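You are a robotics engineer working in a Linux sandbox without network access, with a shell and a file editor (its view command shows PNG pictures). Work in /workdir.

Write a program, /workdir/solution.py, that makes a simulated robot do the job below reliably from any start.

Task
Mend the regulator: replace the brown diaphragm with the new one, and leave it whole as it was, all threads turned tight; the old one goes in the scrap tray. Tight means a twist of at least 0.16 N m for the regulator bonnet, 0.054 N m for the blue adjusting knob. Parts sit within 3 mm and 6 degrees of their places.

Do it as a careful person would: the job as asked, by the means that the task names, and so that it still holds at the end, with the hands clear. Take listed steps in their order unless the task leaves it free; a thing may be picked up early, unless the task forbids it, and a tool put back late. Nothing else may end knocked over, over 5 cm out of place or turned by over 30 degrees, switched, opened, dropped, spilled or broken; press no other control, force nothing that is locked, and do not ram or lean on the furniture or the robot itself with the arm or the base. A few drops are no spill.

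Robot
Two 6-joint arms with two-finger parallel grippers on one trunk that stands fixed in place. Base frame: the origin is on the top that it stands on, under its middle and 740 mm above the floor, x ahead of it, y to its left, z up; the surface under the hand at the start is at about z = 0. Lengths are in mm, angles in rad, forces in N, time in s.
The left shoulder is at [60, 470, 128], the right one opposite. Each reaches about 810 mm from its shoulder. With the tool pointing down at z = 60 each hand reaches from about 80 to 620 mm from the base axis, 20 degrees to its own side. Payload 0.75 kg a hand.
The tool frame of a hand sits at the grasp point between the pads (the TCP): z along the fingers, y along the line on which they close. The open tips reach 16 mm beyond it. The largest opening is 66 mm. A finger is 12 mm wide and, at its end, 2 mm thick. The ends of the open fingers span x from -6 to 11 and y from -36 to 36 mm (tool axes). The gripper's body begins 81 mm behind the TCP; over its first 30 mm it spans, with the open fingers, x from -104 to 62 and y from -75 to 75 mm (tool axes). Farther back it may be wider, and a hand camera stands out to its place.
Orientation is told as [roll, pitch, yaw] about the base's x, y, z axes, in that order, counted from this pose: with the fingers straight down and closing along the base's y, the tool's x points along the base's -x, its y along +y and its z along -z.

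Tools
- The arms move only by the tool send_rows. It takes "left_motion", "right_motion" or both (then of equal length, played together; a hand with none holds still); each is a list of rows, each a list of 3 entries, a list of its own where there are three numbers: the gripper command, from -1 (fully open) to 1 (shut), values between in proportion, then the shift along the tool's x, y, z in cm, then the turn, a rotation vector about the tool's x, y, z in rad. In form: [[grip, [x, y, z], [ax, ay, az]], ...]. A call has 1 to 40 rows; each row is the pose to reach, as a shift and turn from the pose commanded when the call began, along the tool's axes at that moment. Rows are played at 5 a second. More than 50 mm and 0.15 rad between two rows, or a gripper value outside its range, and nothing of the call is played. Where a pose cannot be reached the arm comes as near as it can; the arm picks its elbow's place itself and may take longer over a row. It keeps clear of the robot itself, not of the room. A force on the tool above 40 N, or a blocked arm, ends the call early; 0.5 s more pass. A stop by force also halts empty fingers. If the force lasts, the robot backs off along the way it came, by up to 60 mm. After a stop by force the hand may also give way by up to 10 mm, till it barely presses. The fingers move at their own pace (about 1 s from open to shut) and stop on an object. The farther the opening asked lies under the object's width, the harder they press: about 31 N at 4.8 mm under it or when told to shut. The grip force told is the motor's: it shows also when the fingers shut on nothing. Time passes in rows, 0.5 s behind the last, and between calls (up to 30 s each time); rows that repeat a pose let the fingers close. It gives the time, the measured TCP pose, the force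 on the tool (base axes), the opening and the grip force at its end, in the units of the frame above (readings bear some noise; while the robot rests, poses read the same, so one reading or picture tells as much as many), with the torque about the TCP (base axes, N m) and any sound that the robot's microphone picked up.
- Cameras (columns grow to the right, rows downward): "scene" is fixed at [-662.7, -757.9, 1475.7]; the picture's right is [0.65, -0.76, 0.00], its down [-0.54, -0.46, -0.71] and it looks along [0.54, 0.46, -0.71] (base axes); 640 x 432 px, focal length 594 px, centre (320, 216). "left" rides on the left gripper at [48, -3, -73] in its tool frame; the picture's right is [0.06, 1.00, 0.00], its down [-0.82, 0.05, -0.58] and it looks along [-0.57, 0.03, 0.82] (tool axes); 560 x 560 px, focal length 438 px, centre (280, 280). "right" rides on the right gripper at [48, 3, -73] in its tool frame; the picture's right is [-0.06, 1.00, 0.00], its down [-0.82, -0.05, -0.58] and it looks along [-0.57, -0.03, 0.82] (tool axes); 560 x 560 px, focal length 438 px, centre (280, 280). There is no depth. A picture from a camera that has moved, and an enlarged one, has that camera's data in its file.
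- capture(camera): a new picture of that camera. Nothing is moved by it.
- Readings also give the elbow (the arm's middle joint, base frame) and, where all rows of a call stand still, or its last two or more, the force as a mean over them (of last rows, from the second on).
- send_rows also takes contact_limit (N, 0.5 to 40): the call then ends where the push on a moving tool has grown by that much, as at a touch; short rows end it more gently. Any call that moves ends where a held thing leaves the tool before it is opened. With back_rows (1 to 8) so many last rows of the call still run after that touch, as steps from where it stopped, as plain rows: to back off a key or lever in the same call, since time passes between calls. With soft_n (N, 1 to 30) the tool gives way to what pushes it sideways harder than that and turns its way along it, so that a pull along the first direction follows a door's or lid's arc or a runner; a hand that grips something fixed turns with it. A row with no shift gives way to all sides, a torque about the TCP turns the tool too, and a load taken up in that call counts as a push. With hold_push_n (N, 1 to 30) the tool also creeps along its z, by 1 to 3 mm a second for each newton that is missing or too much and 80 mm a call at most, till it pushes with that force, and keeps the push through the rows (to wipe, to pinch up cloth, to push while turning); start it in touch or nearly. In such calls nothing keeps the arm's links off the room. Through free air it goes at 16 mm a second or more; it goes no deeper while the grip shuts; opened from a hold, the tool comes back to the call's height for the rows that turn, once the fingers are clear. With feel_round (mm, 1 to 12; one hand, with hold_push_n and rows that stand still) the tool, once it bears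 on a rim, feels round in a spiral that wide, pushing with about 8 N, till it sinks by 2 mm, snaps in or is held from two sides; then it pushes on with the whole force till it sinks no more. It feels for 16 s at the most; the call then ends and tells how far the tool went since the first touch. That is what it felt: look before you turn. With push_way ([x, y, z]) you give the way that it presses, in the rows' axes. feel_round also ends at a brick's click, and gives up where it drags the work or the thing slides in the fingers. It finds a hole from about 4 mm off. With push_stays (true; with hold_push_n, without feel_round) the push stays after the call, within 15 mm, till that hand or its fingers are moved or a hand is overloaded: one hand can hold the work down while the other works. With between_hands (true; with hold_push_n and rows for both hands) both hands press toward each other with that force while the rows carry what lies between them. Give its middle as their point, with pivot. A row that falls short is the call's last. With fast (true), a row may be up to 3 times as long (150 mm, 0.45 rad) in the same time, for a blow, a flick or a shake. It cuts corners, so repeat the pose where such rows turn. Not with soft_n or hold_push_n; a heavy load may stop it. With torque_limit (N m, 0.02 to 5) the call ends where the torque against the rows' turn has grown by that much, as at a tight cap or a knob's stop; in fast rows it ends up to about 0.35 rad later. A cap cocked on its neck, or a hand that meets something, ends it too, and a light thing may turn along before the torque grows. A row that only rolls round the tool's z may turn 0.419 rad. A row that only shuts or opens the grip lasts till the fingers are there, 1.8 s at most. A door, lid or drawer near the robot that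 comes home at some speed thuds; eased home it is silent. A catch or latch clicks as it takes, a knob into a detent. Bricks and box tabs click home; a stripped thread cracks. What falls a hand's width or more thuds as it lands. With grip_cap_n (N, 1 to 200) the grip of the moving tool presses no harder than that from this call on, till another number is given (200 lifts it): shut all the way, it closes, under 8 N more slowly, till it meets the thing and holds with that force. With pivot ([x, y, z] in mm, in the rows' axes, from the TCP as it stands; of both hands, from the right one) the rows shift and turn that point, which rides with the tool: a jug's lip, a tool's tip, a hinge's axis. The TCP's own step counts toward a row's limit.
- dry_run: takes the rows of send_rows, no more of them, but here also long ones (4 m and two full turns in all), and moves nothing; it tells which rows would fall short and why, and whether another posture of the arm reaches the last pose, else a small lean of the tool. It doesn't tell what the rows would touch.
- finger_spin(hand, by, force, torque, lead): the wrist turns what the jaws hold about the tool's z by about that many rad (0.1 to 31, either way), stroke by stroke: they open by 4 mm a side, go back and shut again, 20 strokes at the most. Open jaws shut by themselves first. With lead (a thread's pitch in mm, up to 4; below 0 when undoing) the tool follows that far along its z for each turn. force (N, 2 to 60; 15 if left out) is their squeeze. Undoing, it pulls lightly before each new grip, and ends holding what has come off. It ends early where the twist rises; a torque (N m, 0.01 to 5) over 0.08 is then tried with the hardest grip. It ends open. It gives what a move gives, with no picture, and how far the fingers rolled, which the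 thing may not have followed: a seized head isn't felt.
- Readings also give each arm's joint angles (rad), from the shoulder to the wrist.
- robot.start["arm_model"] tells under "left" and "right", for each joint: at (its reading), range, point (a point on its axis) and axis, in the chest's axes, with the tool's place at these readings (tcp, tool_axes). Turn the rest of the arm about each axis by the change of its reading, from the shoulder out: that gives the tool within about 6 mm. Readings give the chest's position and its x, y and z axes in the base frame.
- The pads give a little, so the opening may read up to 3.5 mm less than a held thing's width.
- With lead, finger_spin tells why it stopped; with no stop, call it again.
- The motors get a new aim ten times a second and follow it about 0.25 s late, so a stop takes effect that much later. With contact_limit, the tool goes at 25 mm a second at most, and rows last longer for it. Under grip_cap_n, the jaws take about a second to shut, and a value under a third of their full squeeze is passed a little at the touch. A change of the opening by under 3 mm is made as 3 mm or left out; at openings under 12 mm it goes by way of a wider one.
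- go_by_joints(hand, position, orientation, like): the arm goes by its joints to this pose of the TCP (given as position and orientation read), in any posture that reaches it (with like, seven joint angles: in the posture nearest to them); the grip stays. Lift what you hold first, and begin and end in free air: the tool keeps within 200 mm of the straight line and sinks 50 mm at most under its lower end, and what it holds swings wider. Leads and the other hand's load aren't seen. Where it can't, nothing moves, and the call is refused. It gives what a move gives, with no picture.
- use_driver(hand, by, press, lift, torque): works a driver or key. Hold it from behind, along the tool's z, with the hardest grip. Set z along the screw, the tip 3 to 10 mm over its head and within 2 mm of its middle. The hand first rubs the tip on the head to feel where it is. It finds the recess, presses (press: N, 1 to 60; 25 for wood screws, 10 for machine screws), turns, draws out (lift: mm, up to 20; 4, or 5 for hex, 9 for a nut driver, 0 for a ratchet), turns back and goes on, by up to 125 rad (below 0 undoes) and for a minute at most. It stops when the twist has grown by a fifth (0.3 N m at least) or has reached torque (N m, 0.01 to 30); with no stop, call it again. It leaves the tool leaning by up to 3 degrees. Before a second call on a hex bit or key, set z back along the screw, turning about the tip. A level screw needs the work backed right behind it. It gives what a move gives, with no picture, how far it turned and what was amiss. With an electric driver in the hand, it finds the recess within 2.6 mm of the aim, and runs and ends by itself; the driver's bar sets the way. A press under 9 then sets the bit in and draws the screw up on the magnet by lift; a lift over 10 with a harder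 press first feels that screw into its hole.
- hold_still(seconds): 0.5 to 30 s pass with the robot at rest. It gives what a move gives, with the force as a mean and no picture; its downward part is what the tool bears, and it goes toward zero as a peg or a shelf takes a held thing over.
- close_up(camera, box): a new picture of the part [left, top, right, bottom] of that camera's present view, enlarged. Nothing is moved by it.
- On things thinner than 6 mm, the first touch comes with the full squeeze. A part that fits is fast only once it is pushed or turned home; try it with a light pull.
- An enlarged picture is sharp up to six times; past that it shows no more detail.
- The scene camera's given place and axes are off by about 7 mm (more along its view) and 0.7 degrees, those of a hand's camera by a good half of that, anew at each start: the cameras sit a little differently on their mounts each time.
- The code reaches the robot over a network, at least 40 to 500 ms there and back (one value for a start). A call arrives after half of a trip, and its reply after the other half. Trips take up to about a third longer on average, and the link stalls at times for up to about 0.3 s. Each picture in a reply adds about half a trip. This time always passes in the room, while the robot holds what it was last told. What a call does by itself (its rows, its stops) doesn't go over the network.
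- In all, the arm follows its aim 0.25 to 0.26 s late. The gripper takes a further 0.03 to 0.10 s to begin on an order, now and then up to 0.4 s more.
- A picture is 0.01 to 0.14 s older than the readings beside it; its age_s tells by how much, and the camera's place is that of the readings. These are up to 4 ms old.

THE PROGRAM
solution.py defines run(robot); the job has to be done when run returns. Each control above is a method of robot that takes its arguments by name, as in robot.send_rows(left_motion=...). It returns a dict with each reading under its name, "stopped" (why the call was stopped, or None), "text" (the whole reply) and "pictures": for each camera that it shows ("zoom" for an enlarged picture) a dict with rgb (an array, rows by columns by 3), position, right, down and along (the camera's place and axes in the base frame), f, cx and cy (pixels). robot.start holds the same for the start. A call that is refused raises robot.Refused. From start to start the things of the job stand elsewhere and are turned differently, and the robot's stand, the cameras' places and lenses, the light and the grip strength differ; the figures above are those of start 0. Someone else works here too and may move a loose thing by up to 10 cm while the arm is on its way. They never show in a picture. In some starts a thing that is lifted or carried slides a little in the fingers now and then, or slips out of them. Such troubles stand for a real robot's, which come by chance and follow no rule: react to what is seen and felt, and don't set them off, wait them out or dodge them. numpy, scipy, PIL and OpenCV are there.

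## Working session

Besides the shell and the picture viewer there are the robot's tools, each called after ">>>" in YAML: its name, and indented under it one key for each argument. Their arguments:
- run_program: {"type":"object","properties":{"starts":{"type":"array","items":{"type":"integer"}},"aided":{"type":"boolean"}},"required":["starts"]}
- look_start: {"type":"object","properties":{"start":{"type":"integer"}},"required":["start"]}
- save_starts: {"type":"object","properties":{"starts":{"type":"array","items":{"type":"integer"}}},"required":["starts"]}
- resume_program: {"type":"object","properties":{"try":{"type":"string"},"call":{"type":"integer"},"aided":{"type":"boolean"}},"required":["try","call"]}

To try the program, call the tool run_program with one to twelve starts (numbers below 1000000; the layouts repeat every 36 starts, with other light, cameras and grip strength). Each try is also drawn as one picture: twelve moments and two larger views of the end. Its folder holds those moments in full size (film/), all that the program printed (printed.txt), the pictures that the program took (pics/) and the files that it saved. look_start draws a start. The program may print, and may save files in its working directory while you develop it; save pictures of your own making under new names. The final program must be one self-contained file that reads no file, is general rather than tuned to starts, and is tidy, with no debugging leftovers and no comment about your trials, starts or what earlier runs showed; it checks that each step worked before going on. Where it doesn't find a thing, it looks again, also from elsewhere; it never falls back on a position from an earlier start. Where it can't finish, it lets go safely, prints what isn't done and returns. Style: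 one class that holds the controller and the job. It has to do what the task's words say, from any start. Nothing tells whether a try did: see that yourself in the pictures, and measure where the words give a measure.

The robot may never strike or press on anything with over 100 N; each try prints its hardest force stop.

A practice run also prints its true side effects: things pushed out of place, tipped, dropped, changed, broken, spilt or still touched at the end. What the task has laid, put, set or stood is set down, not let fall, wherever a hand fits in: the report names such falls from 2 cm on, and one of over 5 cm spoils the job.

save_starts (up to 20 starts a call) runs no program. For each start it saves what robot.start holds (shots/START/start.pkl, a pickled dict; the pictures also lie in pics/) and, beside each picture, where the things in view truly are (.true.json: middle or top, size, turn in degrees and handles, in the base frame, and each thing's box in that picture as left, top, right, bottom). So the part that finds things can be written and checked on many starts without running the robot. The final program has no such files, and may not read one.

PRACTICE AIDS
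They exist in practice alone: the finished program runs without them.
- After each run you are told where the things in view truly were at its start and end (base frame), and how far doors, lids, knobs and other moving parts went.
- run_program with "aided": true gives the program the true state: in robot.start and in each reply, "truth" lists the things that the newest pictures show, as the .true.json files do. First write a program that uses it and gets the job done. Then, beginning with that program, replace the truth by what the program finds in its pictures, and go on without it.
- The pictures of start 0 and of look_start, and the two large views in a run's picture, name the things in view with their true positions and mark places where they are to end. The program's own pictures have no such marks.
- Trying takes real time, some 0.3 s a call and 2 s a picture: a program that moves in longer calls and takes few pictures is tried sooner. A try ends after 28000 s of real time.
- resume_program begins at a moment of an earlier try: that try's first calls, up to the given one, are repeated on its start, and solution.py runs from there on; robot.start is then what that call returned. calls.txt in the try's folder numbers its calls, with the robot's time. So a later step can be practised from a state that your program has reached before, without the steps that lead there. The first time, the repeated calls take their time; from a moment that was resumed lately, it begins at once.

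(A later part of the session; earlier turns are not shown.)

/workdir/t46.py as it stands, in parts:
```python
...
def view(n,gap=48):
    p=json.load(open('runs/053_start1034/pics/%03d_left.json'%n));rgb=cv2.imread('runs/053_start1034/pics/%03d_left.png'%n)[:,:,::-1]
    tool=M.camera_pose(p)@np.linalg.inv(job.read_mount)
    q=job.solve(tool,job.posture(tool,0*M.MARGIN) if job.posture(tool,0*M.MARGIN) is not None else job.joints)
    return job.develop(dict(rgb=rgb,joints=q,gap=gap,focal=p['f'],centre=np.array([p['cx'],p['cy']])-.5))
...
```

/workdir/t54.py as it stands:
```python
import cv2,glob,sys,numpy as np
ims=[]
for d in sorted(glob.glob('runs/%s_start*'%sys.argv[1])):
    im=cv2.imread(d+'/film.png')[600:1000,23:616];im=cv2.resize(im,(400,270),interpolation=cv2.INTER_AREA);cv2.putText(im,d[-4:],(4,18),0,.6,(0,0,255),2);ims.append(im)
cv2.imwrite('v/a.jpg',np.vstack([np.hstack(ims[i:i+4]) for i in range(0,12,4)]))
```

View /workdir/v/a.jpg

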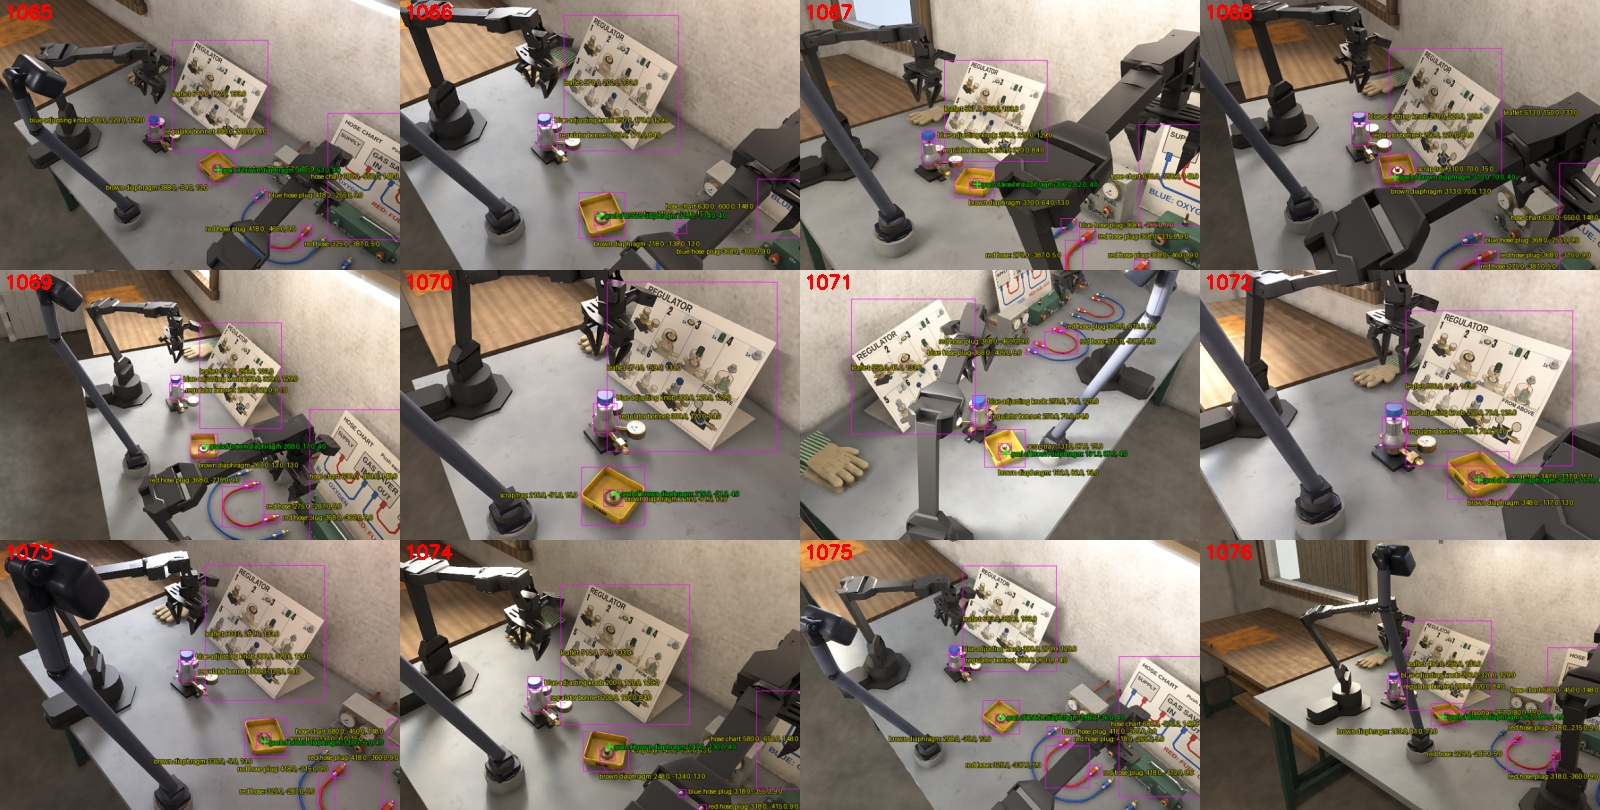

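>>> run_program:
  starts: [1077,1078,1079,1080,1081,1082,1083,1084,1085,1086,1087,1088]

```text
start 1077: the program ran to its end; ended at 938 s after 560 calls; force stops 0; side effects: none; picture: runs/069_start1077/film.png
truly, at the start (base frame, mm): new diaphragm middle [212.0, 225.0, 9.0], turned 62.0 degrees; regulator bonnet middle [250.0, 320.0, 84.0], turned -90.0 degrees; blue adjusting knob middle [250.0, 320.0, 129.0], turned -90.0 degrees; scrap tray top [196.0, 94.0, 4.0], turned -128.0 degrees; leaflet middle [465.0, 360.0, 133.0], turned -73.0 degrees; red hose plug middle [368.0, -360.0, 9.0], turned -90.0 degrees; red hose middle [275.0, -287.0, 5.0]; hose chart middle [630.0, -450.0, 148.0], turned -90.0 degrees; red hose plug middle [368.0, -215.0, 9.0], turned -90.0 degrees; scrap tray middle [196.0, 94.0, 15.0], turned -128.0 degrees
truly, at the end (base frame, mm): regulator bonnet middle [250.0, 320.0, 84.0], turned -69.0 degrees; blue adjusting knob middle [250.0, 320.0, 129.0], turned -69.0 degrees; brown diaphragm middle [199.0, 92.0, 13.0], turned 153.0 degrees; scrap tray top [196.0, 93.0, 4.0], turned -128.0 degrees; leaflet middle [465.0, 360.0, 133.0], turned -73.0 degrees; red hose plug middle [368.0, -360.0, 9.0], turned -90.0 degrees; scrap tray middle [196.0, 93.0, 15.0], turned -128.0 degrees; red hose middle [275.0, -287.0, 5.0]; hose chart middle [630.0, -450.0, 148.0], turned -90.0 degrees; red hose plug middle [368.0, -215.0, 9.0], turned -90.0 degrees
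The regulator is mended.

start 1078: the program ran to its end; ended at 854 s after 575 calls; force stops 0; side effects: none; picture: runs/069_start1078/film.png
truly, at the start (base frame, mm): new diaphragm middle [113.0, 33.0, 9.0], turned -154.0 degrees; regulator bonnet middle [250.0, 270.0, 84.0], turned -90.0 degrees; blue adjusting knob middle [250.0, 270.0, 129.0], turned -90.0 degrees; scrap tray top [263.0, 122.0, 4.0], turned 42.0 degrees; red hose plug middle [368.0, -410.0, 9.0], turned -90.0 degrees; leaflet middle [477.0, 192.0, 133.0], turned -92.0 degrees; red hose middle [275.0, -337.0, 5.0]; red hose plug middle [368.0, -265.0, 9.0], turned -90.0 degrees; hose chart middle [630.0, -500.0, 148.0], turned -90.0 degrees; blue hose plug middle [368.0, -205.0, 9.0], turned -90.0 degrees; work gloves middle [518.0, 676.0, 13.0], turned -170.0 degrees; scrap tray middle [263.0, 122.0, 15.0], turned 42.0 degrees
truly, at the end (base frame, mm): regulator bonnet middle [250.0, 270.0, 84.0], turned -7.0 degrees; blue adjusting knob middle [250.0, 270.0, 129.0], turned -7.0 degrees; brown diaphragm middle [266.0, 122.0, 13.0], turned 149.0 degrees; scrap tray top [263.0, 122.0, 4.0], turned 42.0 degrees; scrap tray middle [263.0, 122.0, 15.0], turned 42.0 degrees; leaflet middle [477.0, 192.0, 133.0], turned -92.0 degrees; red hose plug middle [368.0, -410.0, 9.0], turned -90.0 degrees; red hose middle [275.0, -337.0, 5.0]; red hose plug middle [368.0, -265.0, 9.0], turned -90.0 degrees; hose chart middle [630.0, -500.0, 148.0], turned -90.0 degrees; blue hose plug middle [368.0, -205.0, 9.0], turned -90.0 degrees
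The regulator is mended.

start 1079: the program ran to its end; ended at 787 s after 456 calls; force stops 0; side effects: none; picture: runs/069_start1079/film.png
truly, at the start (base frame, mm): new diaphragm middle [163.0, 91.0, 9.0], turned 132.0 degrees; regulator bonnet middle [200.0, 220.0, 84.0], turned -90.0 degrees; blue adjusting knob middle [200.0, 220.0, 129.0], turned -90.0 degrees; scrap tray top [226.0, -100.0, 4.0], turned -72.0 degrees; red hose plug middle [318.0, -460.0, 9.0], turned -90.0 degrees; red hose middle [225.0, -387.0, 5.0]; red hose plug middle [318.0, -315.0, 9.0], turned -90.0 degrees; hose chart middle [580.0, -550.0, 148.0], turned -90.0 degrees; work gloves middle [468.0, 626.0, 13.0], turned -170.0 degrees; blue hose plug middle [318.0, -255.0, 9.0], turned -90.0 degrees; leaflet middle [442.0, 168.0, 133.0], turned -94.0 degrees
truly, at the end (base frame, mm): new diaphragm middle [163.0, 91.0, 9.0], turned 132.0 degrees; green spring middle [106.0, 328.0, 13.0], turned -138.0 degrees; regulator bonnet middle [247.0, 398.0, 32.0], turned 20.0 degrees; blue adjusting knob middle [247.0, 398.0, 80.0], turned 18.0 degrees; brown diaphragm middle [200.0, 220.0, 66.0], turned -90.0 degrees; scrap tray top [226.0, -100.0, 4.0], turned -72.0 degrees; leaflet middle [442.0, 168.0, 133.0], turned -94.0 degrees; red hose plug middle [318.0, -460.0, 9.0], turned -90.0 degrees; red hose middle [225.0, -387.0, 5.0]; red hose plug middle [318.0, -315.0, 9.0], turned -90.0 degrees; hose chart middle [580.0, -550.0, 148.0], turned -90.0 degrees; blue hose plug middle [318.0, -255.0, 9.0], turned -90.0 degrees; scrap tray middle [226.0, -100.0, 15.0], turned -72.0 degrees
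Stopped: the spring could not be put in its place.
Not done: take out the spring; scrap the brown diaphragm; fit the new diaphragm; put back the spring; put back the spring button; put back and tighten the bonnet; tighten the knob.

start 1080: the program ran to its end; ended at 1548 s after 820 calls; force stops 0; side effects: none; picture: runs/069_start1080/film.png
truly, at the start (base frame, mm): new diaphragm middle [216.0, 168.0, 9.0], turned -62.0 degrees; regulator bonnet middle [200.0, 320.0, 84.0], turned -90.0 degrees; blue adjusting knob middle [200.0, 320.0, 129.0], turned -90.0 degrees; scrap tray top [198.0, 29.0, 4.0], turned -55.0 degrees; leaflet middle [476.0, 249.0, 133.0], turned -101.0 degrees; red hose plug middle [318.0, -360.0, 9.0], turned -90.0 degrees; hose chart middle [580.0, -450.0, 148.0], turned -90.0 degrees; red hose middle [225.0, -287.0, 5.0]; red hose plug middle [318.0, -215.0, 9.0], turned -90.0 degrees; blue hose plug middle [318.0, -155.0, 9.0], turned -90.0 degrees
truly, at the end (base frame, mm): regulator bonnet middle [200.0, 320.0, 84.0], turned -37.0 degrees; blue adjusting knob middle [200.0, 320.0, 129.0], turned -37.0 degrees; brown diaphragm middle [201.0, 30.0, 13.0], turned 151.0 degrees; scrap tray top [198.0, 29.0, 4.0], turned -55.0 degrees; leaflet middle [476.0, 249.0, 133.0], turned -101.0 degrees; red hose plug middle [318.0, -360.0, 9.0], turned -90.0 degrees; hose chart middle [580.0, -450.0, 148.0], turned -90.0 degrees; red hose middle [225.0, -287.0, 5.0]; scrap tray middle [198.0, 29.0, 15.0], turned -55.0 degrees; red hose plug middle [318.0, -215.0, 9.0], turned -90.0 degrees; blue hose plug middle [318.0, -155.0, 9.0], turned -90.0 degrees
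The regulator is mended.

start 1081: the program ran to its end; ended at 1030 s after 584 calls; force stops 0; side effects: none; picture: runs/069_start1081/film.png
truly, at the start (base frame, mm): new diaphragm middle [147.0, 52.0, 9.0], turned -131.0 degrees; regulator bonnet middle [250.0, 70.0, 84.0], turned -90.0 degrees; blue adjusting knob middle [250.0, 70.0, 129.0], turned -90.0 degrees; scrap tray top [314.0, -83.0, 4.0], turned -82.0 degrees; scrap tray middle [314.0, -83.0, 15.0], turned -82.0 degrees; leaflet middle [513.0, 117.0, 133.0], turned -95.0 degrees; work gloves middle [518.0, 476.0, 13.0], turned -170.0 degrees; blue hose plug middle [368.0, -405.0, 9.0], turned -90.0 degrees
truly, at the end (base frame, mm): regulator bonnet middle [250.0, 70.0, 84.0], turned 68.0 degrees; blue adjusting knob middle [250.0, 70.0, 129.0], turned 68.0 degrees; brown diaphragm middle [315.0, -82.0, 13.0], turned -155.0 degrees; scrap tray top [314.0, -83.0, 4.0], turned -82.0 degrees; red hose middle [275.0, -537.0, 5.0]; red hose plug middle [368.0, -465.0, 9.0], turned -90.0 degrees; blue hose plug middle [368.0, -405.0, 9.0], turned -90.0 degrees; scrap tray middle [314.0, -83.0, 15.0], turned -82.0 degrees; leaflet middle [513.0, 117.0, 133.0], turned -95.0 degrees; red hose plug middle [368.0, -610.0, 9.0], turned -90.0 degrees
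The regulator is mended.

start 1082: the program ran to its end; ended at 1336 s after 781 calls; force stops 0; side effects: none; picture: runs/069_start1082/film.png
truly, at the start (base frame, mm): new diaphragm middle [36.0, 145.0, 9.0], turned -128.0 degrees; regulator bonnet middle [150.0, 320.0, 84.0], turned -90.0 degrees; blue adjusting knob middle [150.0, 320.0, 129.0], turned -90.0 degrees; leaflet middle [384.0, 376.0, 133.0], turned -77.0 degrees; hose chart middle [530.0, -450.0, 148.0], turned -90.0 degrees; red hose plug middle [268.0, -360.0, 9.0], turned -90.0 degrees; red hose middle [175.0, -287.0, 5.0]; red hose plug middle [268.0, -215.0, 9.0], turned -90.0 degrees; work gloves middle [418.0, 726.0, 13.0], turned -170.0 degrees; blue hose plug middle [268.0, -155.0, 9.0], turned -90.0 degrees
truly, at the end (base frame, mm): regulator bonnet middle [150.0, 320.0, 84.0], turned 55.0 degrees; blue adjusting knob middle [150.0, 320.0, 129.0], turned 55.0 degrees; leaflet middle [384.0, 376.0, 133.0], turned -77.0 degrees; hose chart middle [530.0, -450.0, 148.0], turned -90.0 degrees; red hose plug middle [268.0, -360.0, 9.0], turned -90.0 degrees; red hose middle [175.0, -287.0, 5.0]; scrap tray middle [272.0, 44.0, 15.0], turned -80.0 degrees; red hose plug middle [268.0, -215.0, 9.0], turned -90.0 degrees; blue hose plug middle [268.0, -155.0, 9.0], turned -90.0 degrees
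The regulator is mended.

start 1083: the program ran to its end; ended at 1034 s after 539 calls; force stops 0; side effects: none; picture: runs/069_start1083/film.png
truly, at the start (base frame, mm): new diaphragm middle [278.0, 164.0, 9.0], turned 160.0 degrees; regulator bonnet middle [250.0, 270.0, 84.0], turned -90.0 degrees; blue adjusting knob middle [250.0, 270.0, 129.0], turned -90.0 degrees; scrap tray top [223.0, -16.0, 4.0], turned 138.0 degrees; red hose plug middle [368.0, -410.0, 9.0], turned -90.0 degrees; red hose middle [275.0, -337.0, 5.0]; red hose plug middle [368.0, -265.0, 9.0], turned -90.0 degrees; hose chart middle [630.0, -500.0, 148.0], turned -90.0 degrees; leaflet middle [491.0, 175.0, 133.0], turned -74.0 degrees; blue hose plug middle [368.0, -205.0, 9.0], turned -90.0 degrees
truly, at the end (base frame, mm): regulator bonnet middle [250.0, 270.0, 84.0], turned -16.0 degrees; blue adjusting knob middle [250.0, 270.0, 129.0], turned -16.0 degrees; brown diaphragm middle [225.0, -16.0, 13.0], turned -161.0 degrees; scrap tray top [223.0, -16.0, 4.0], turned 138.0 degrees; leaflet middle [491.0, 175.0, 133.0], turned -74.0 degrees; red hose plug middle [368.0, -410.0, 9.0], turned -90.0 degrees; red hose middle [275.0, -337.0, 5.0]; scrap tray middle [223.0, -16.0, 15.0], turned 138.0 degrees; red hose plug middle [368.0, -265.0, 9.0], turned -90.0 degrees; hose chart middle [630.0, -500.0, 148.0], turned -90.0 degrees; blue hose plug middle [368.0, -205.0, 9.0], turned -90.0 degrees
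The regulator is mended.

start 1084: the program ran to its end; ended at 806 s after 542 calls; force stops 0; side effects: none; picture: runs/069_start1084/film.png
truly, at the start (base frame, mm): new diaphragm middle [342.0, -29.0, 9.0], turned 39.0 degrees; regulator bonnet middle [300.0, 120.0, 84.0], turned -90.0 degrees; blue adjusting knob middle [300.0, 120.0, 129.0], turned -90.0 degrees; scrap tray middle [218.0, -81.0, 15.0], turned -68.0 degrees; leaflet middle [629.0, 160.0, 133.0], turned -90.0 degrees; blue hose plug middle [418.0, -355.0, 9.0], turned -90.0 degrees
truly, at the end (base frame, mm): regulator bonnet middle [300.0, 120.0, 84.0], turned -37.0 degrees; blue adjusting knob middle [300.0, 120.0, 129.0], turned -37.0 degrees; red hose middle [325.0, -487.0, 5.0]; red hose plug middle [418.0, -415.0, 9.0], turned -90.0 degrees; red hose plug middle [418.0, -560.0, 9.0], turned -90.0 degrees; blue hose plug middle [418.0, -355.0, 9.0], turned -90.0 degrees; leaflet middle [629.0, 160.0, 133.0], turned -90.0 degrees
The regulator is mended.

start 1085: the program ran to its end; ended at 1151 s after 713 calls; force stops 0; side effects: none; picture: runs/069_start1085/film.png
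truly, at the start (base frame, mm): new diaphragm middle [134.0, 163.0, 9.0], turned 92.0 degrees; regulator bonnet middle [250.0, 270.0, 84.0], turned -90.0 degrees; blue adjusting knob middle [250.0, 270.0, 129.0], turned -90.0 degrees; scrap tray top [264.0, 97.0, 4.0], turned -148.0 degrees; red hose plug middle [368.0, -410.0, 9.0], turned -90.0 degrees; leaflet middle [530.0, 190.0, 133.0], turned -81.0 degrees; red hose middle [275.0, -337.0, 5.0]; red hose plug middle [368.0, -265.0, 9.0], turned -90.0 degrees; hose chart middle [630.0, -500.0, 148.0], turned -90.0 degrees; scrap tray middle [264.0, 97.0, 15.0], turned -148.0 degrees; blue hose plug middle [368.0, -205.0, 9.0], turned -90.0 degrees; work gloves middle [518.0, 676.0, 13.0], turned -170.0 degrees
truly, at the end (base frame, mm): regulator bonnet middle [250.0, 270.0, 84.0], turned -57.0 degrees; blue adjusting knob middle [250.0, 270.0, 129.0], turned -57.0 degrees; brown diaphragm middle [264.0, 99.0, 13.0], turned 163.0 degrees; scrap tray top [264.0, 97.0, 4.0], turned -148.0 degrees; scrap tray middle [264.0, 97.0, 15.0], turned -148.0 degrees; red hose plug middle [368.0, -410.0, 9.0], turned -90.0 degrees; leaflet middle [530.0, 190.0, 133.0], turned -81.0 degrees; red hose middle [275.0, -337.0, 5.0]; red hose plug middle [368.0, -265.0, 9.0], turned -90.0 degrees; hose chart middle [630.0, -500.0, 148.0], turned -90.0 degrees; blue hose plug middle [368.0, -205.0, 9.0], turned -90.0 degrees
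The regulator is mended.

start 1086: the program ran to its end; ended at 1077 s after 641 calls; force stops 0; side effects: none; picture: runs/069_start1086/film.png
truly, at the start (base frame, mm): new diaphragm middle [266.0, 45.0, 9.0], turned -83.0 degrees; regulator bonnet middle [250.0, 270.0, 84.0], turned -90.0 degrees; blue adjusting knob middle [250.0, 270.0, 129.0], turned -90.0 degrees; scrap tray top [51.0, 131.0, 4.0], turned -118.0 degrees; red hose plug middle [368.0, -410.0, 9.0], turned -90.0 degrees; red hose middle [275.0, -337.0, 5.0]; leaflet middle [462.0, 173.0, 133.0], turned -86.0 degrees; red hose plug middle [368.0, -265.0, 9.0], turned -90.0 degrees; hose chart middle [630.0, -500.0, 148.0], turned -90.0 degrees; blue hose plug middle [368.0, -205.0, 9.0], turned -90.0 degrees
truly, at the end (base frame, mm): regulator bonnet middle [250.0, 270.0, 84.0], turned 17.0 degrees; blue adjusting knob middle [250.0, 270.0, 129.0], turned 17.0 degrees; brown diaphragm middle [52.0, 127.0, 13.0], turned 63.0 degrees; scrap tray top [51.0, 131.0, 4.0], turned -118.0 degrees; leaflet middle [462.0, 173.0, 133.0], turned -86.0 degrees; red hose plug middle [368.0, -410.0, 9.0], turned -90.0 degrees; red hose middle [275.0, -337.0, 5.0]; scrap tray middle [51.0, 131.0, 15.0], turned -118.0 degrees; red hose plug middle [368.0, -265.0, 9.0], turned -90.0 degrees; hose chart middle [630.0, -500.0, 148.0], turned -90.0 degrees; blue hose plug middle [368.0, -205.0, 9.0], turned -90.0 degrees
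The regulator is mended.

start 1087: the program ran to its end; ended at 865 s after 558 calls; force stops 0; side effects: none; picture: runs/069_start1087/film.png
truly, at the start (base frame, mm): new diaphragm middle [183.0, 131.0, 9.0], turned 118.0 degrees; regulator bonnet middle [250.0, 220.0, 84.0], turned -90.0 degrees; blue adjusting knob middle [250.0, 220.0, 129.0], turned -90.0 degrees; scrap tray top [171.0, -69.0, 4.0], turned -93.0 degrees; red hose plug middle [368.0, -460.0, 9.0], turned -90.0 degrees; red hose middle [275.0, -387.0, 5.0]; leaflet middle [454.0, 286.0, 133.0], turned -87.0 degrees; red hose plug middle [368.0, -315.0, 9.0], turned -90.0 degrees; blue hose plug middle [368.0, -255.0, 9.0], turned -90.0 degrees; hose chart middle [630.0, -550.0, 148.0], turned -90.0 degrees
truly, at the end (base frame, mm): regulator bonnet middle [250.0, 220.0, 84.0], turned 150.0 degrees; blue adjusting knob middle [250.0, 220.0, 129.0], turned 150.0 degrees; brown diaphragm middle [172.0, -72.0, 13.0], turned 140.0 degrees; scrap tray top [171.0, -69.0, 4.0], turned -93.0 degrees; leaflet middle [454.0, 286.0, 133.0], turned -87.0 degrees; red hose plug middle [368.0, -460.0, 9.0], turned -90.0 degrees; red hose middle [275.0, -387.0, 5.0]; red hose plug middle [368.0, -315.0, 9.0], turned -90.0 degrees; blue hose plug middle [368.0, -255.0, 9.0], turned -90.0 degrees; scrap tray middle [171.0, -69.0, 15.0], turned -93.0 degrees; hose chart middle [630.0, -550.0, 148.0], turned -90.0 degrees
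The regulator is mended.

start 1088: the program ran to its end; ended at 800 s after 508 calls; force stops 0; side effects: none; picture: runs/069_start1088/film.png
truly, at the start (base frame, mm): new diaphragm middle [332.0, 93.0, 9.0], turned -124.0 degrees; regulator bonnet middle [300.0, 270.0, 84.0], turned -90.0 degrees; blue adjusting knob middle [300.0, 270.0, 129.0], turned -90.0 degrees; scrap tray top [214.0, 51.0, 4.0], turned -91.0 degrees; leaflet middle [545.0, 211.0, 133.0], turned -101.0 degrees; red hose plug middle [418.0, -410.0, 9.0], turned -90.0 degrees; red hose middle [325.0, -337.0, 5.0]; red hose plug middle [418.0, -265.0, 9.0], turned -90.0 degrees; blue hose plug middle [418.0, -205.0, 9.0], turned -90.0 degrees; scrap tray middle [214.0, 51.0, 15.0], turned -91.0 degrees; hose chart middle [680.0, -500.0, 148.0], turned -90.0 degrees
truly, at the end (base frame, mm): regulator bonnet middle [300.0, 270.0, 84.0], turned -132.0 degrees; blue adjusting knob middle [300.0, 270.0, 129.0], turned -132.0 degrees; brown diaphragm middle [217.0, 50.0, 13.0], turned 155.0 degrees; scrap tray top [214.0, 51.0, 4.0], turned -91.0 degrees; leaflet middle [545.0, 211.0, 133.0], turned -101.0 degrees; red hose plug middle [418.0, -410.0, 9.0], turned -90.0 degrees; scrap tray middle [214.0, 51.0, 15.0], turned -91.0 degrees; red hose middle [325.0, -337.0, 5.0]; red hose plug middle [418.0, -265.0, 9.0], turned -90.0 degrees; blue hose plug middle [418.0, -205.0, 9.0], turned -90.0 degrees; hose chart middle [680.0, -500.0, 148.0], turned -90.0 degrees
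The regulator is mended.
```

```bash
cd /workdir && cmp solution.py main.py && echo same && cat > t55.py <<'EOF'
# last hand-camera pictures that show the tray, per run
import cv2,glob,sys,numpy as np
ims=[]
for run in sys.argv[1:]:
    hits=[]
    for f in sorted(glob.glob('runs/%s/pics/*_left.png'%run),key=lambda f:int(f.split('/')[-1].split('_')[0])):
        im=cv2.imread(f);b,g,r=np.moveaxis(im.astype(float),2,0)
        y=((g-b)/(r+g+b+20)>0.19)[100:400,150:410].mean()
        if y>0.3: hits.append((f,im))
    for f,im in hits[-3:]:
        im=cv2.resize(im,(300,300),interpolation=cv2.INTER_AREA);cv2.putText(im,run[-4:]+' '+f.split('/')[-1][:3],(4,16),0,.6,(0,0,255),2);ims.append(im)
while len(ims)%3: ims.append(0*ims[0])
cv2.imwrite('v/b.jpg',np.vstack([np.hstack(ims[i:i+3]) for i in range(0,len(ims),3)]))
EOF
python t55.py 069_start1082 069_start1084; python t54.py 069; ls runs/069_start1079/pics | grep left.png | sed 's/_left.png//' | tr '\n' ' '
```

```text
same
000 007 015 021 025 031 037 044 048 054 058 064 068 075 082 086 089 093 099 105 108 112 115 121 127 131 137 164 196 199 209 212 223 231 234 236 238 250 252 262 272 277 279 281 289 294 305 315 330 343 353 361 372 386 393 400 405 414 422 432 442 447 456 463 467 471 476 480 487 495 500 
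```

View /workdir/v/b.jpg

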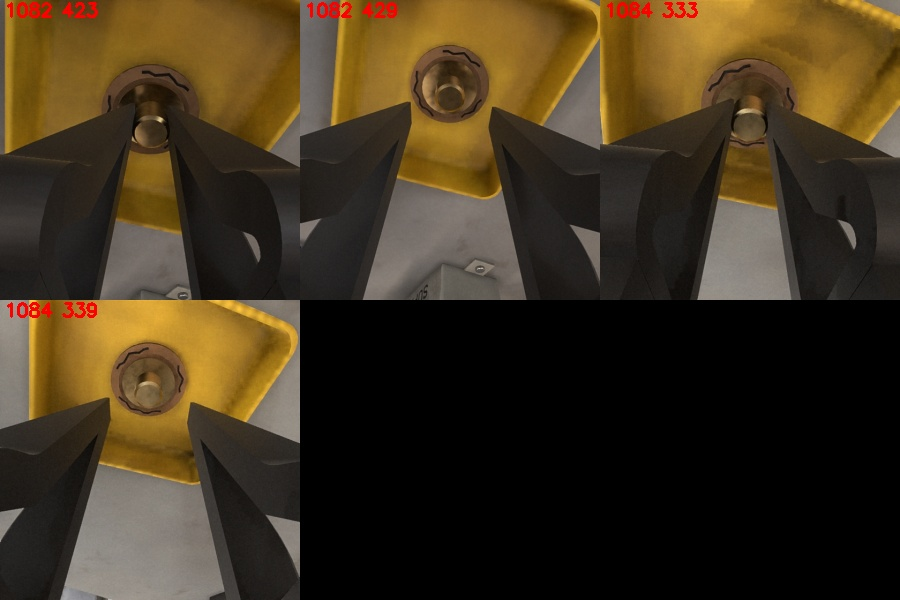

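View /workdir/v/a.jpg

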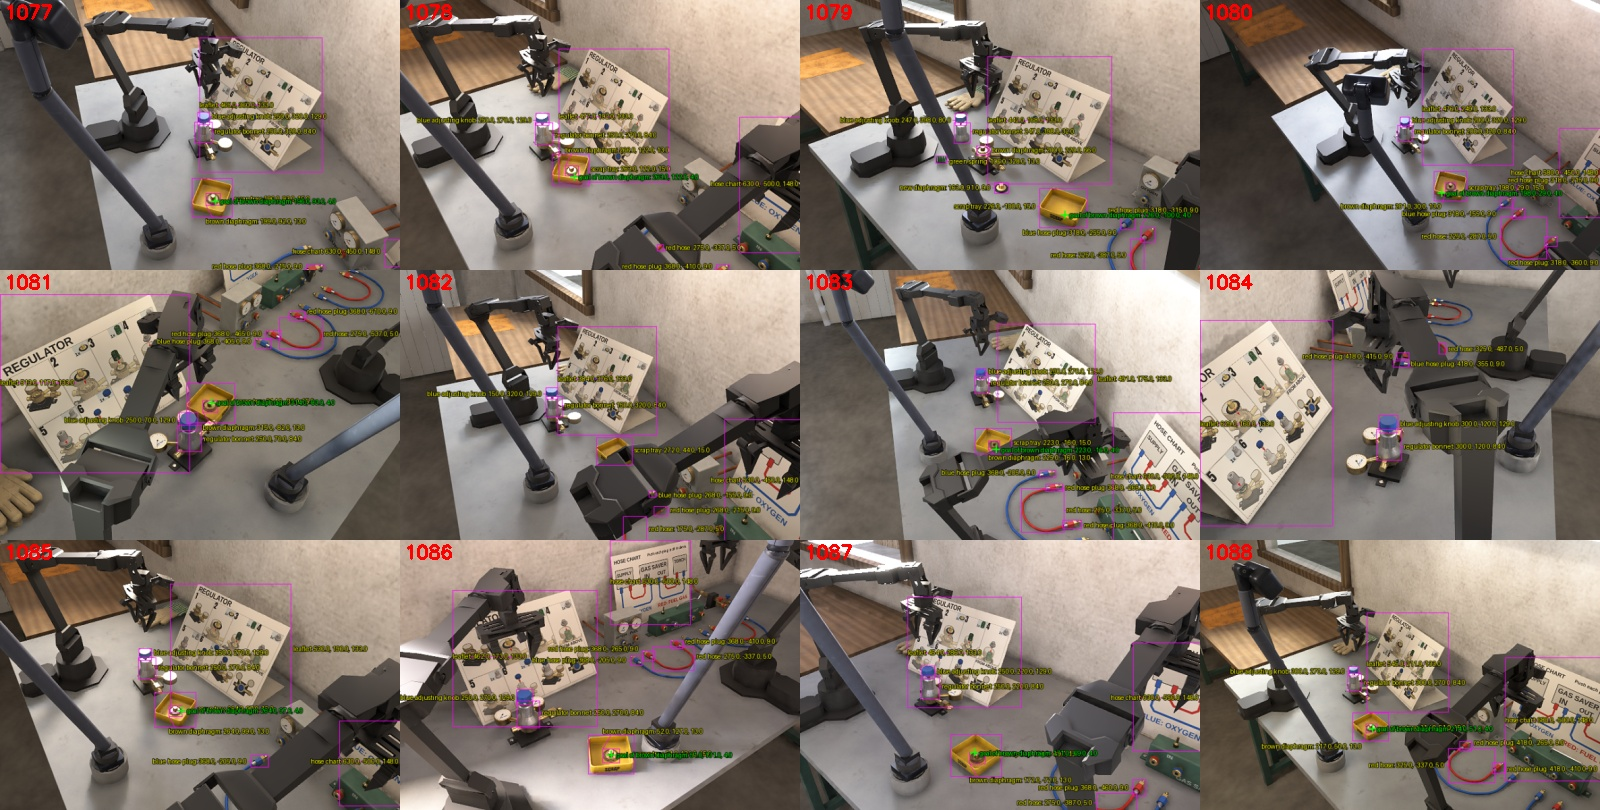

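```bash
cd /workdir; cmp solution.py old/main_068.py && echo same; wc -l solution.py; ls -d */069_* 069_* 2>/dev/null; cat t45.py | head -40
```

```text
same
1637 solution.py
runs/069_start1077
runs/069_start1078
runs/069_start1079
runs/069_start1080
runs/069_start1081
runs/069_start1082
runs/069_start1083
runs/069_start1084
runs/069_start1085
runs/069_start1086
runs/069_start1087
runs/069_start1088
import cv2,sys,numpy as np,glob
d='runs/%s/pics/'%sys.argv[1]
ims=[]
for n in sys.argv[2].split(','):
    im=cv2.imread(d+'%03d_left.png'%int(n));im=cv2.resize(im,(336,336),interpolation=cv2.INTER_AREA);cv2.putText(im,n,(4,16),0,.6,(0,0,255),2);ims.append(im)
while len(ims)%5: ims.append(0*ims[0])
cv2.imwrite('v/a.jpg',np.vstack([np.hstack(ims[i:i+5]) for i in range(0,len(ims),5)]))
```

```bash
cd /workdir; python t45.py 069_start1079 262,272,277,279,281,289,294,305,315,330,343,353,361,372,386; ls -la v/a.jpg
```

```text
-rw-r--r-- 1 agent agent 497561 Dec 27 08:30 v/a.jpg
```

View /workdir/v/a.jpg

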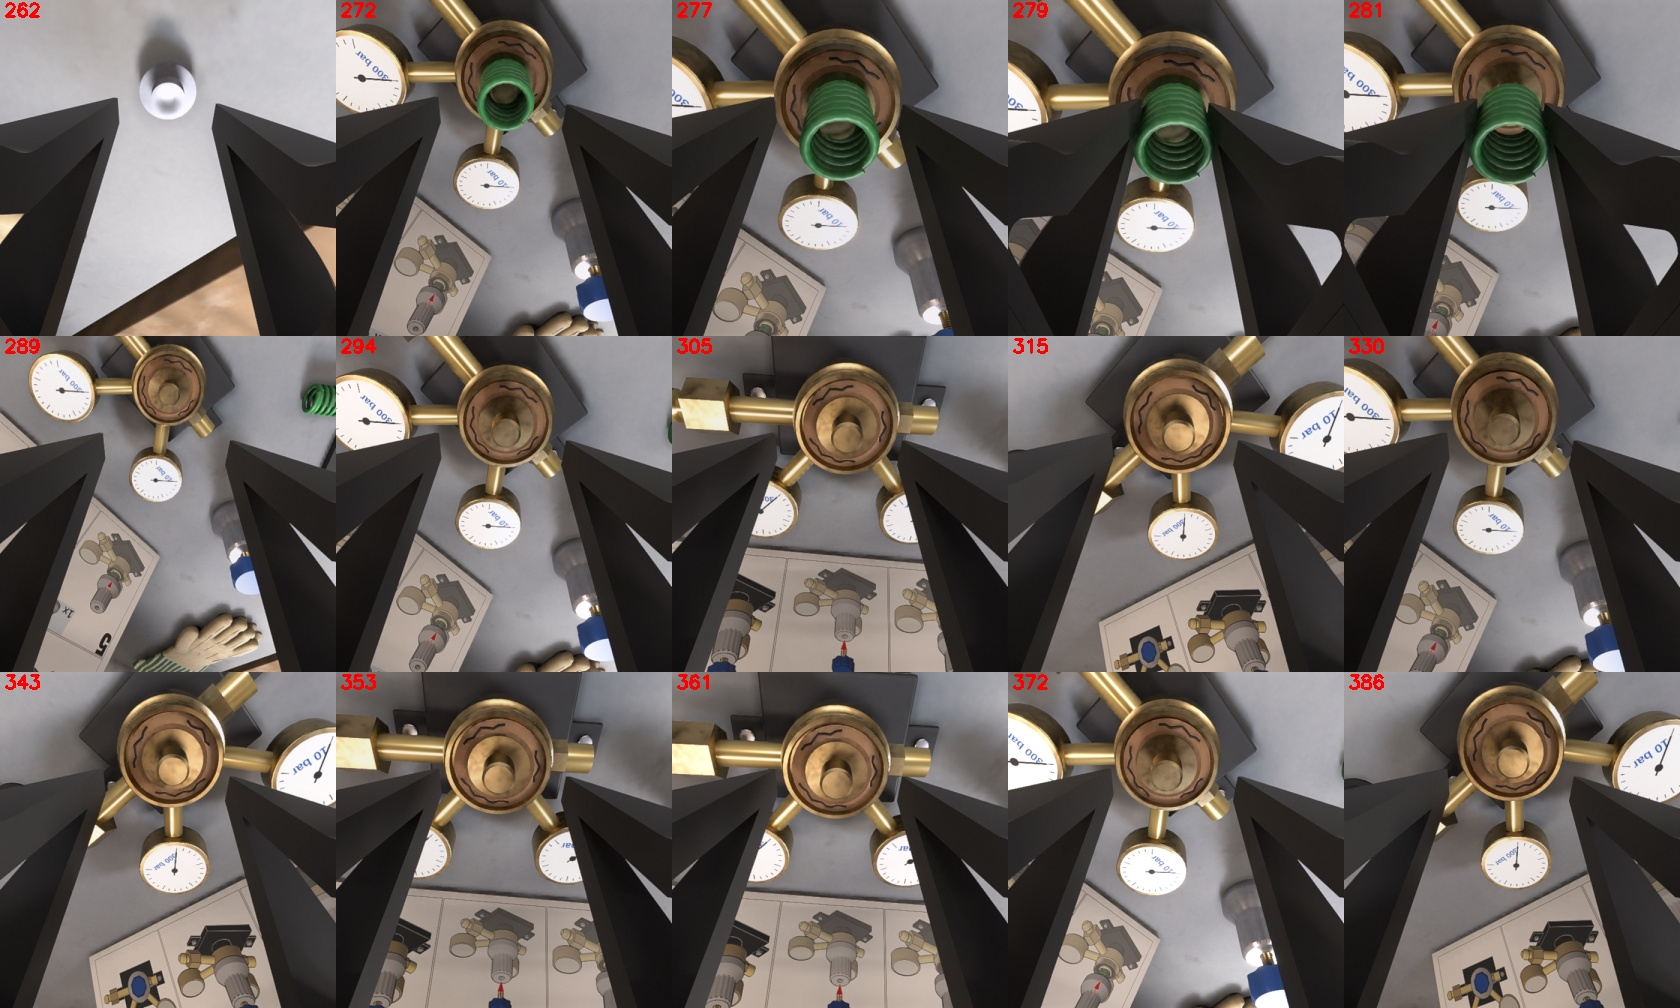

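```bash
cd /workdir; ls runs/069_start1079; cat runs/069_start1079/printed.txt; sed -n 255,400p runs/069_start1079/calls.txt | cut -c1-220
```

```text
calls.txt
film
film.png
pics
printed.txt
solution.py
Stopped: the spring could not be put in its place.
Not done: take out the spring; scrap the brown diaphragm; fit the new diaphragm; put back the spring; put back the spring button; put back and tighten the bonnet; tighten the knob.
255 452.0 s dry_run
256 454.6 s send_rows
257 455.7 s send_rows
258 456.9 s send_rows
259 459.2 s send_rows
260 460.2 s send_rows
261 460.4 s dry_run
262 460.7 s dry_run
263 464.3 s send_rows
264 464.6 s capture
265 468.0 s send_rows
266 468.3 s dry_run
267 470.9 s send_rows
268 473.3 s send_rows
269 474.3 s send_rows
270 474.5 s dry_run
271 474.8 s dry_run
272 478.4 s send_rows
273 478.6 s capture
274 482.2 s send_rows
275 482.4 s dry_run
276 485.0 s send_rows
277 488.9 s send_rows
278 494.8 s send_rows
279 495.1 s dry_run
280 497.6 s send_rows
281 498.6 s send_rows
282 498.9 s dry_run
283 499.2 s dry_run
284 502.8 s send_rows
285 503.0 s dry_run
286 506.4 s send_rows
287 506.6 s capture
288 510.1 s send_rows
289 511.3 s send_rows
290 511.6 s dry_run
291 514.1 s send_rows
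292 516.5 s send_rows
293 517.4 s send_rows
294 517.7 s dry_run
295 518.0 s dry_run
296 521.6 s send_rows
297 521.9 s dry_run
298 525.3 s send_rows
299 525.5 s capture
300 529.0 s send_rows
301 530.2 s send_rows
302 530.4 s dry_run
303 533.0 s send_rows
304 535.3 s send_rows
305 536.3 s send_rows
306 536.5 s dry_run
307 536.9 s dry_run
308 540.4 s send_rows
309 540.7 s capture
310 543.9 s send_rows
311 544.2 s dry_run
312 546.7 s send_rows
313 549.1 s send_rows
314 550.1 s send_rows
315 550.3 s dry_run
316 551.5 s send_rows
317 551.8 s capture
318 555.2 s send_rows
319 555.5 s dry_run
320 558.1 s send_rows
321 558.4 s dry_run
322 560.9 s send_rows
323 561.9 s send_rows
324 562.1 s dry_run
325 562.4 s dry_run
326 566.0 s send_rows
327 566.2 s capture
328 569.8 s send_rows
329 570.8 s send_rows
330 571.1 s dry_run
331 573.6 s send_rows
332 573.9 s dry_run
333 576.5 s send_rows
334 577.6 s send_rows
335 577.9 s dry_run
336 578.2 s dry_run
337 581.7 s send_rows
338 582.0 s dry_run
339 585.4 s send_rows
340 585.6 s capture
341 588.9 s send_rows
342 589.2 s dry_run
343 589.5 s dry_run
344 593.1 s send_rows
345 593.3 s dry_run
346 596.7 s send_rows
347 596.9 s capture
348 600.4 s send_rows
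349 601.9 s send_rows
350 602.2 s dry_run
351 606.4 s send_rows
352 606.7 s dry_run
353 610.4 s send_rows
354 610.7 s capture
355 615.5 s send_rows
356 615.8 s dry_run
357 617.7 s send_rows
358 618.0 s capture
359 620.5 s dry_run
360 623.1 s send_rows
361 623.4 s dry_run
362 626.0 s send_rows
363 627.0 s send_rows
364 627.2 s dry_run
365 627.5 s dry_run
366 631.0 s send_rows
367 631.3 s capture
368 634.9 s send_rows
369 635.2 s dry_run
370 637.7 s send_rows
371 640.1 s send_rows
372 641.0 s send_rows
373 641.3 s dry_run
374 642.5 s send_rows
375 642.7 s capture
376 646.1 s send_rows
377 646.4 s dry_run
378 649.0 s send_rows
379 651.4 s send_rows
380 652.3 s send_rows
381 652.6 s dry_run
382 652.9 s dry_run
383 656.4 s send_rows
384 656.7 s capture
385 659.1 s dry_run
386 661.6 s send_rows
387 664.0 s send_rows
388 664.9 s send_rows
389 665.2 s dry_run
390 665.5 s dry_run
391 669.1 s send_rows
392 669.4 s dry_run
393 672.7 s send_rows
394 673.0 s capture
395 676.3 s send_rows
396 676.5 s dry_run
397 676.9 s dry_run
398 680.4 s send_rows
399 680.6 s capture
400 683.1 s dry_run
```

```bash
cd /workdir; ls runs/069_start1079/pics/*.png | sed 's/.*\///' | tr '\n' ' '; echo; tail -3 runs/069_start1079/calls.txt; grep -n "def " solution.py
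```

```text
000_left.png 000_right.png 000_scene.png 007_left.png 015_left.png 021_left.png 025_left.png 031_left.png 037_left.png 044_left.png 048_left.png 054_left.png 058_left.png 064_left.png 068_left.png 075_left.png 082_left.png 086_left.png 089_left.png 093_left.png 099_left.png 105_left.png 108_left.png 112_left.png 115_left.png 121_left.png 127_left.png 131_left.png 137_left.png 164_left.png 196_left.png 199_left.png 209_left.png 212_left.png 223_left.png 231_left.png 234_left.png 236_left.png 238_left.png 250_left.png 252_left.png 262_left.png 272_left.png 277_left.png 279_left.png 281_left.png 289_left.png 294_left.png 305_left.png 315_left.png 330_left.png 343_left.png 353_left.png 361_left.png 372_left.png 386_left.png 393_left.png 400_left.png 405_left.png 414_left.png 422_left.png 432_left.png 442_left.png 447_left.png 456_left.png 463_left.png 467_left.png 471_left.png 476_left.png 480_left.png 487_left.png 495_left.png 500_left.png 
454 783.6 s send_rows
455 783.9 s dry_run
456 786.8 s send_rows
25:def unit(vectors):
29:def turn(vector):
33:def pose(position=(0, 0, 0), rotation=np.eye(3)):
39:def upright(position, yaw=0.0):
43:def leaning(position, yaw, lean, way):
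48:def raised(frame, height):
52:def apply(frame, points):
56:def difference(goal, frame):
62:def bearing(vector):
66:def tilt(frame):
70:def foot_height(part, lean):
75:def oddity(part, frame):
81:def apart(first, second):
86:def beside(points, cylinders):
91:def clearance(points, cylinders):
95:def read_pose(reply, side='left'):
100:def camera_pose(picture):
113:def grain(colours, spread):
122:def segment(start, end, count, plane, slack=0.0):
128:def arc(radius, centre, middle, span, count, plane, sense=1, slack=0.0):
134:def flanks(eye, radius, low, high, count, plane, slack=0.0):
143:def join(edges):
147:def clear_of(edge, eye, discs, depth=1):
156:def hub_outline(eye, metal):
167:def diaphragm_outline(eye, metal, rubber):
175:def spring_outline(eye):
185:def button_outline(eye):
199:def knob_outline(eye):
207:def bonnet_outline(eye):
214:def gauge_outline(eye, centre=np.zeros(3)):
218:def turned(outline, rotation, eye):
224:def regulator_outline(eye):
238:def finger_corners(gap, side):
242:def finger_outline(eye, gap):
361:    def __init__(self, robot):
383:    def chain(self, joints):
396:    def solve(self, goal, joints):
406:    def posture(self, goal, margin=MARGIN):
419:    def tool(self):
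423:    def skew(self):
428:    def hang(self):
432:    def attitudes(self, point, yaw):
437:    def stance(self, point, yaw):
442:    def admits(self, commands):
447:    def route(self, goal, shares):
458:    def note(self, reply):
462:    def anchor(self):
471:    def steps(self, commands):
480:    def rows(self, steps):
483:    def play(self, steps, **options):
501:    def follow(self, path, moving, learning):
516:    def move(self, goal, pace=25.0):
531:    def nudge(self, joints, moving, learning=0.0, pace=0.012):
535:    def relax(self):
539:    def settle(self, goal, across, along, point=PADS, tries=10):
544:        def worst(error):
575:    def swing(self, rise, joints, point):
581:    def creep(self, height, point):
597:    def roll(self, angle, pace=0.4, advance=0.0, **options):
602:    def open(self, width):
607:    def shut(self, squeeze):
611:    def gripping(self, width):
614:    def clear_right_hand(self):
627:    def obstacles(self, ignore=()):
640:    def hull(gap):
645:    def limbs(self, tool):
653:    def room(self, tool, gap, things):
658:    def crowding(self, tool, gap, things):
667:    def travel(self, goal):
695:    def look(self):
703:    def develop(self, shot):
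728:    def project(view, points):
733:    def flatten(view, image, corner, cell, size):
740:    def scan(self, view, outline, centre, half):
765:    def candidates(self, view, outline, centre, reach):
775:    def edges(self, view, frame, outline, reach):
797:    def fit(self, view, shape, guess, spread, reaches, pivot=np.eye(4), masked=True):
832:    def chart(self, view):
847:    def cells():
852:    def mapped(chart, points):
857:    def bare(self, place):
861:    def find_leaflet(self):
875:    def vantage(self, target, distance, yaw):
884:    def survey(self, near=None):
893:    def ascend(self, height):
899:    def underfoot(view, height=0.0):
906:    def spot_regulator(self, view):
924:    def find_regulator(self):
934:    def calibrate(self):
959:    def find_fingertips(self, shots):
966:    def adjust(self, sights, fingertips):
968:        def unpack(x):
972:        def misses(x):
988:    def site(self, view):
994:    def mounted(self, place):
997:    def perched(self, place):
1001:    def seated(self, part, place):
1007:    def binned(self, place):
1013:    def detect(self, view, part, near, reach):
1038:    def guesses(self, view, part, near, reach):
1061:    def unhidden(self, outline, place):
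1066:    def mistaken(self, view, part, place):
1081:    def on_leaflet(self, view, place):
1088:    def detect_tray(self, view, centre, reach):
1099:    def yellow(self, view):
1109:    def search(self, part, shots=()):
1125:    def relocate(self, part):
1141:    def bare_spots(self, part, avoid):
1170:    def approaches(self, point, leans):
1175:    def rate(self, part, place, tool, skew):
1187:    def grasps(self, part, place):
1211:    def placings(self, part, spot, leans):
1226:    def choose(self, part, options):
1239:    def bars(self, part, grasp):
1247:    def pick(self, part):
1290:    def take(self, part, place):
1307:    def inspect(self):
1334:    def feel_down(self):
1340:    def lift(self, height):
1351:    def release(self, part):
1361:    def carry(self, place, height):
1369:    def set_down(self, part, place):
1376:    def over_tray(self, spot):
1382:    def park(self, part, avoid=()):
1393:    def discard(self, part):
1405:    def align(self, gate, across):
1422:    def install(self, part):
1447:    def bring(self, part, deliver):
1459:    def fetch(self, part):
1468:    def grip_thread(self, thread, wrist):
1481:    def knob_height(self):
1495:    def unscrew(self, thread, angle):
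1501:    def unscrew_bonnet(self):
1520:    def tighten(self, thread):
1537:    def twist(self):
1542:    def prepare(self):
1562:    def back_off_knob(self):
1574:    def scrap(self):
1584:    def close_bonnet(self):
1595:    def close_knob(self):
1601:    def withdraw(self):
1612:    def run(self):
1636:def run(robot):
```

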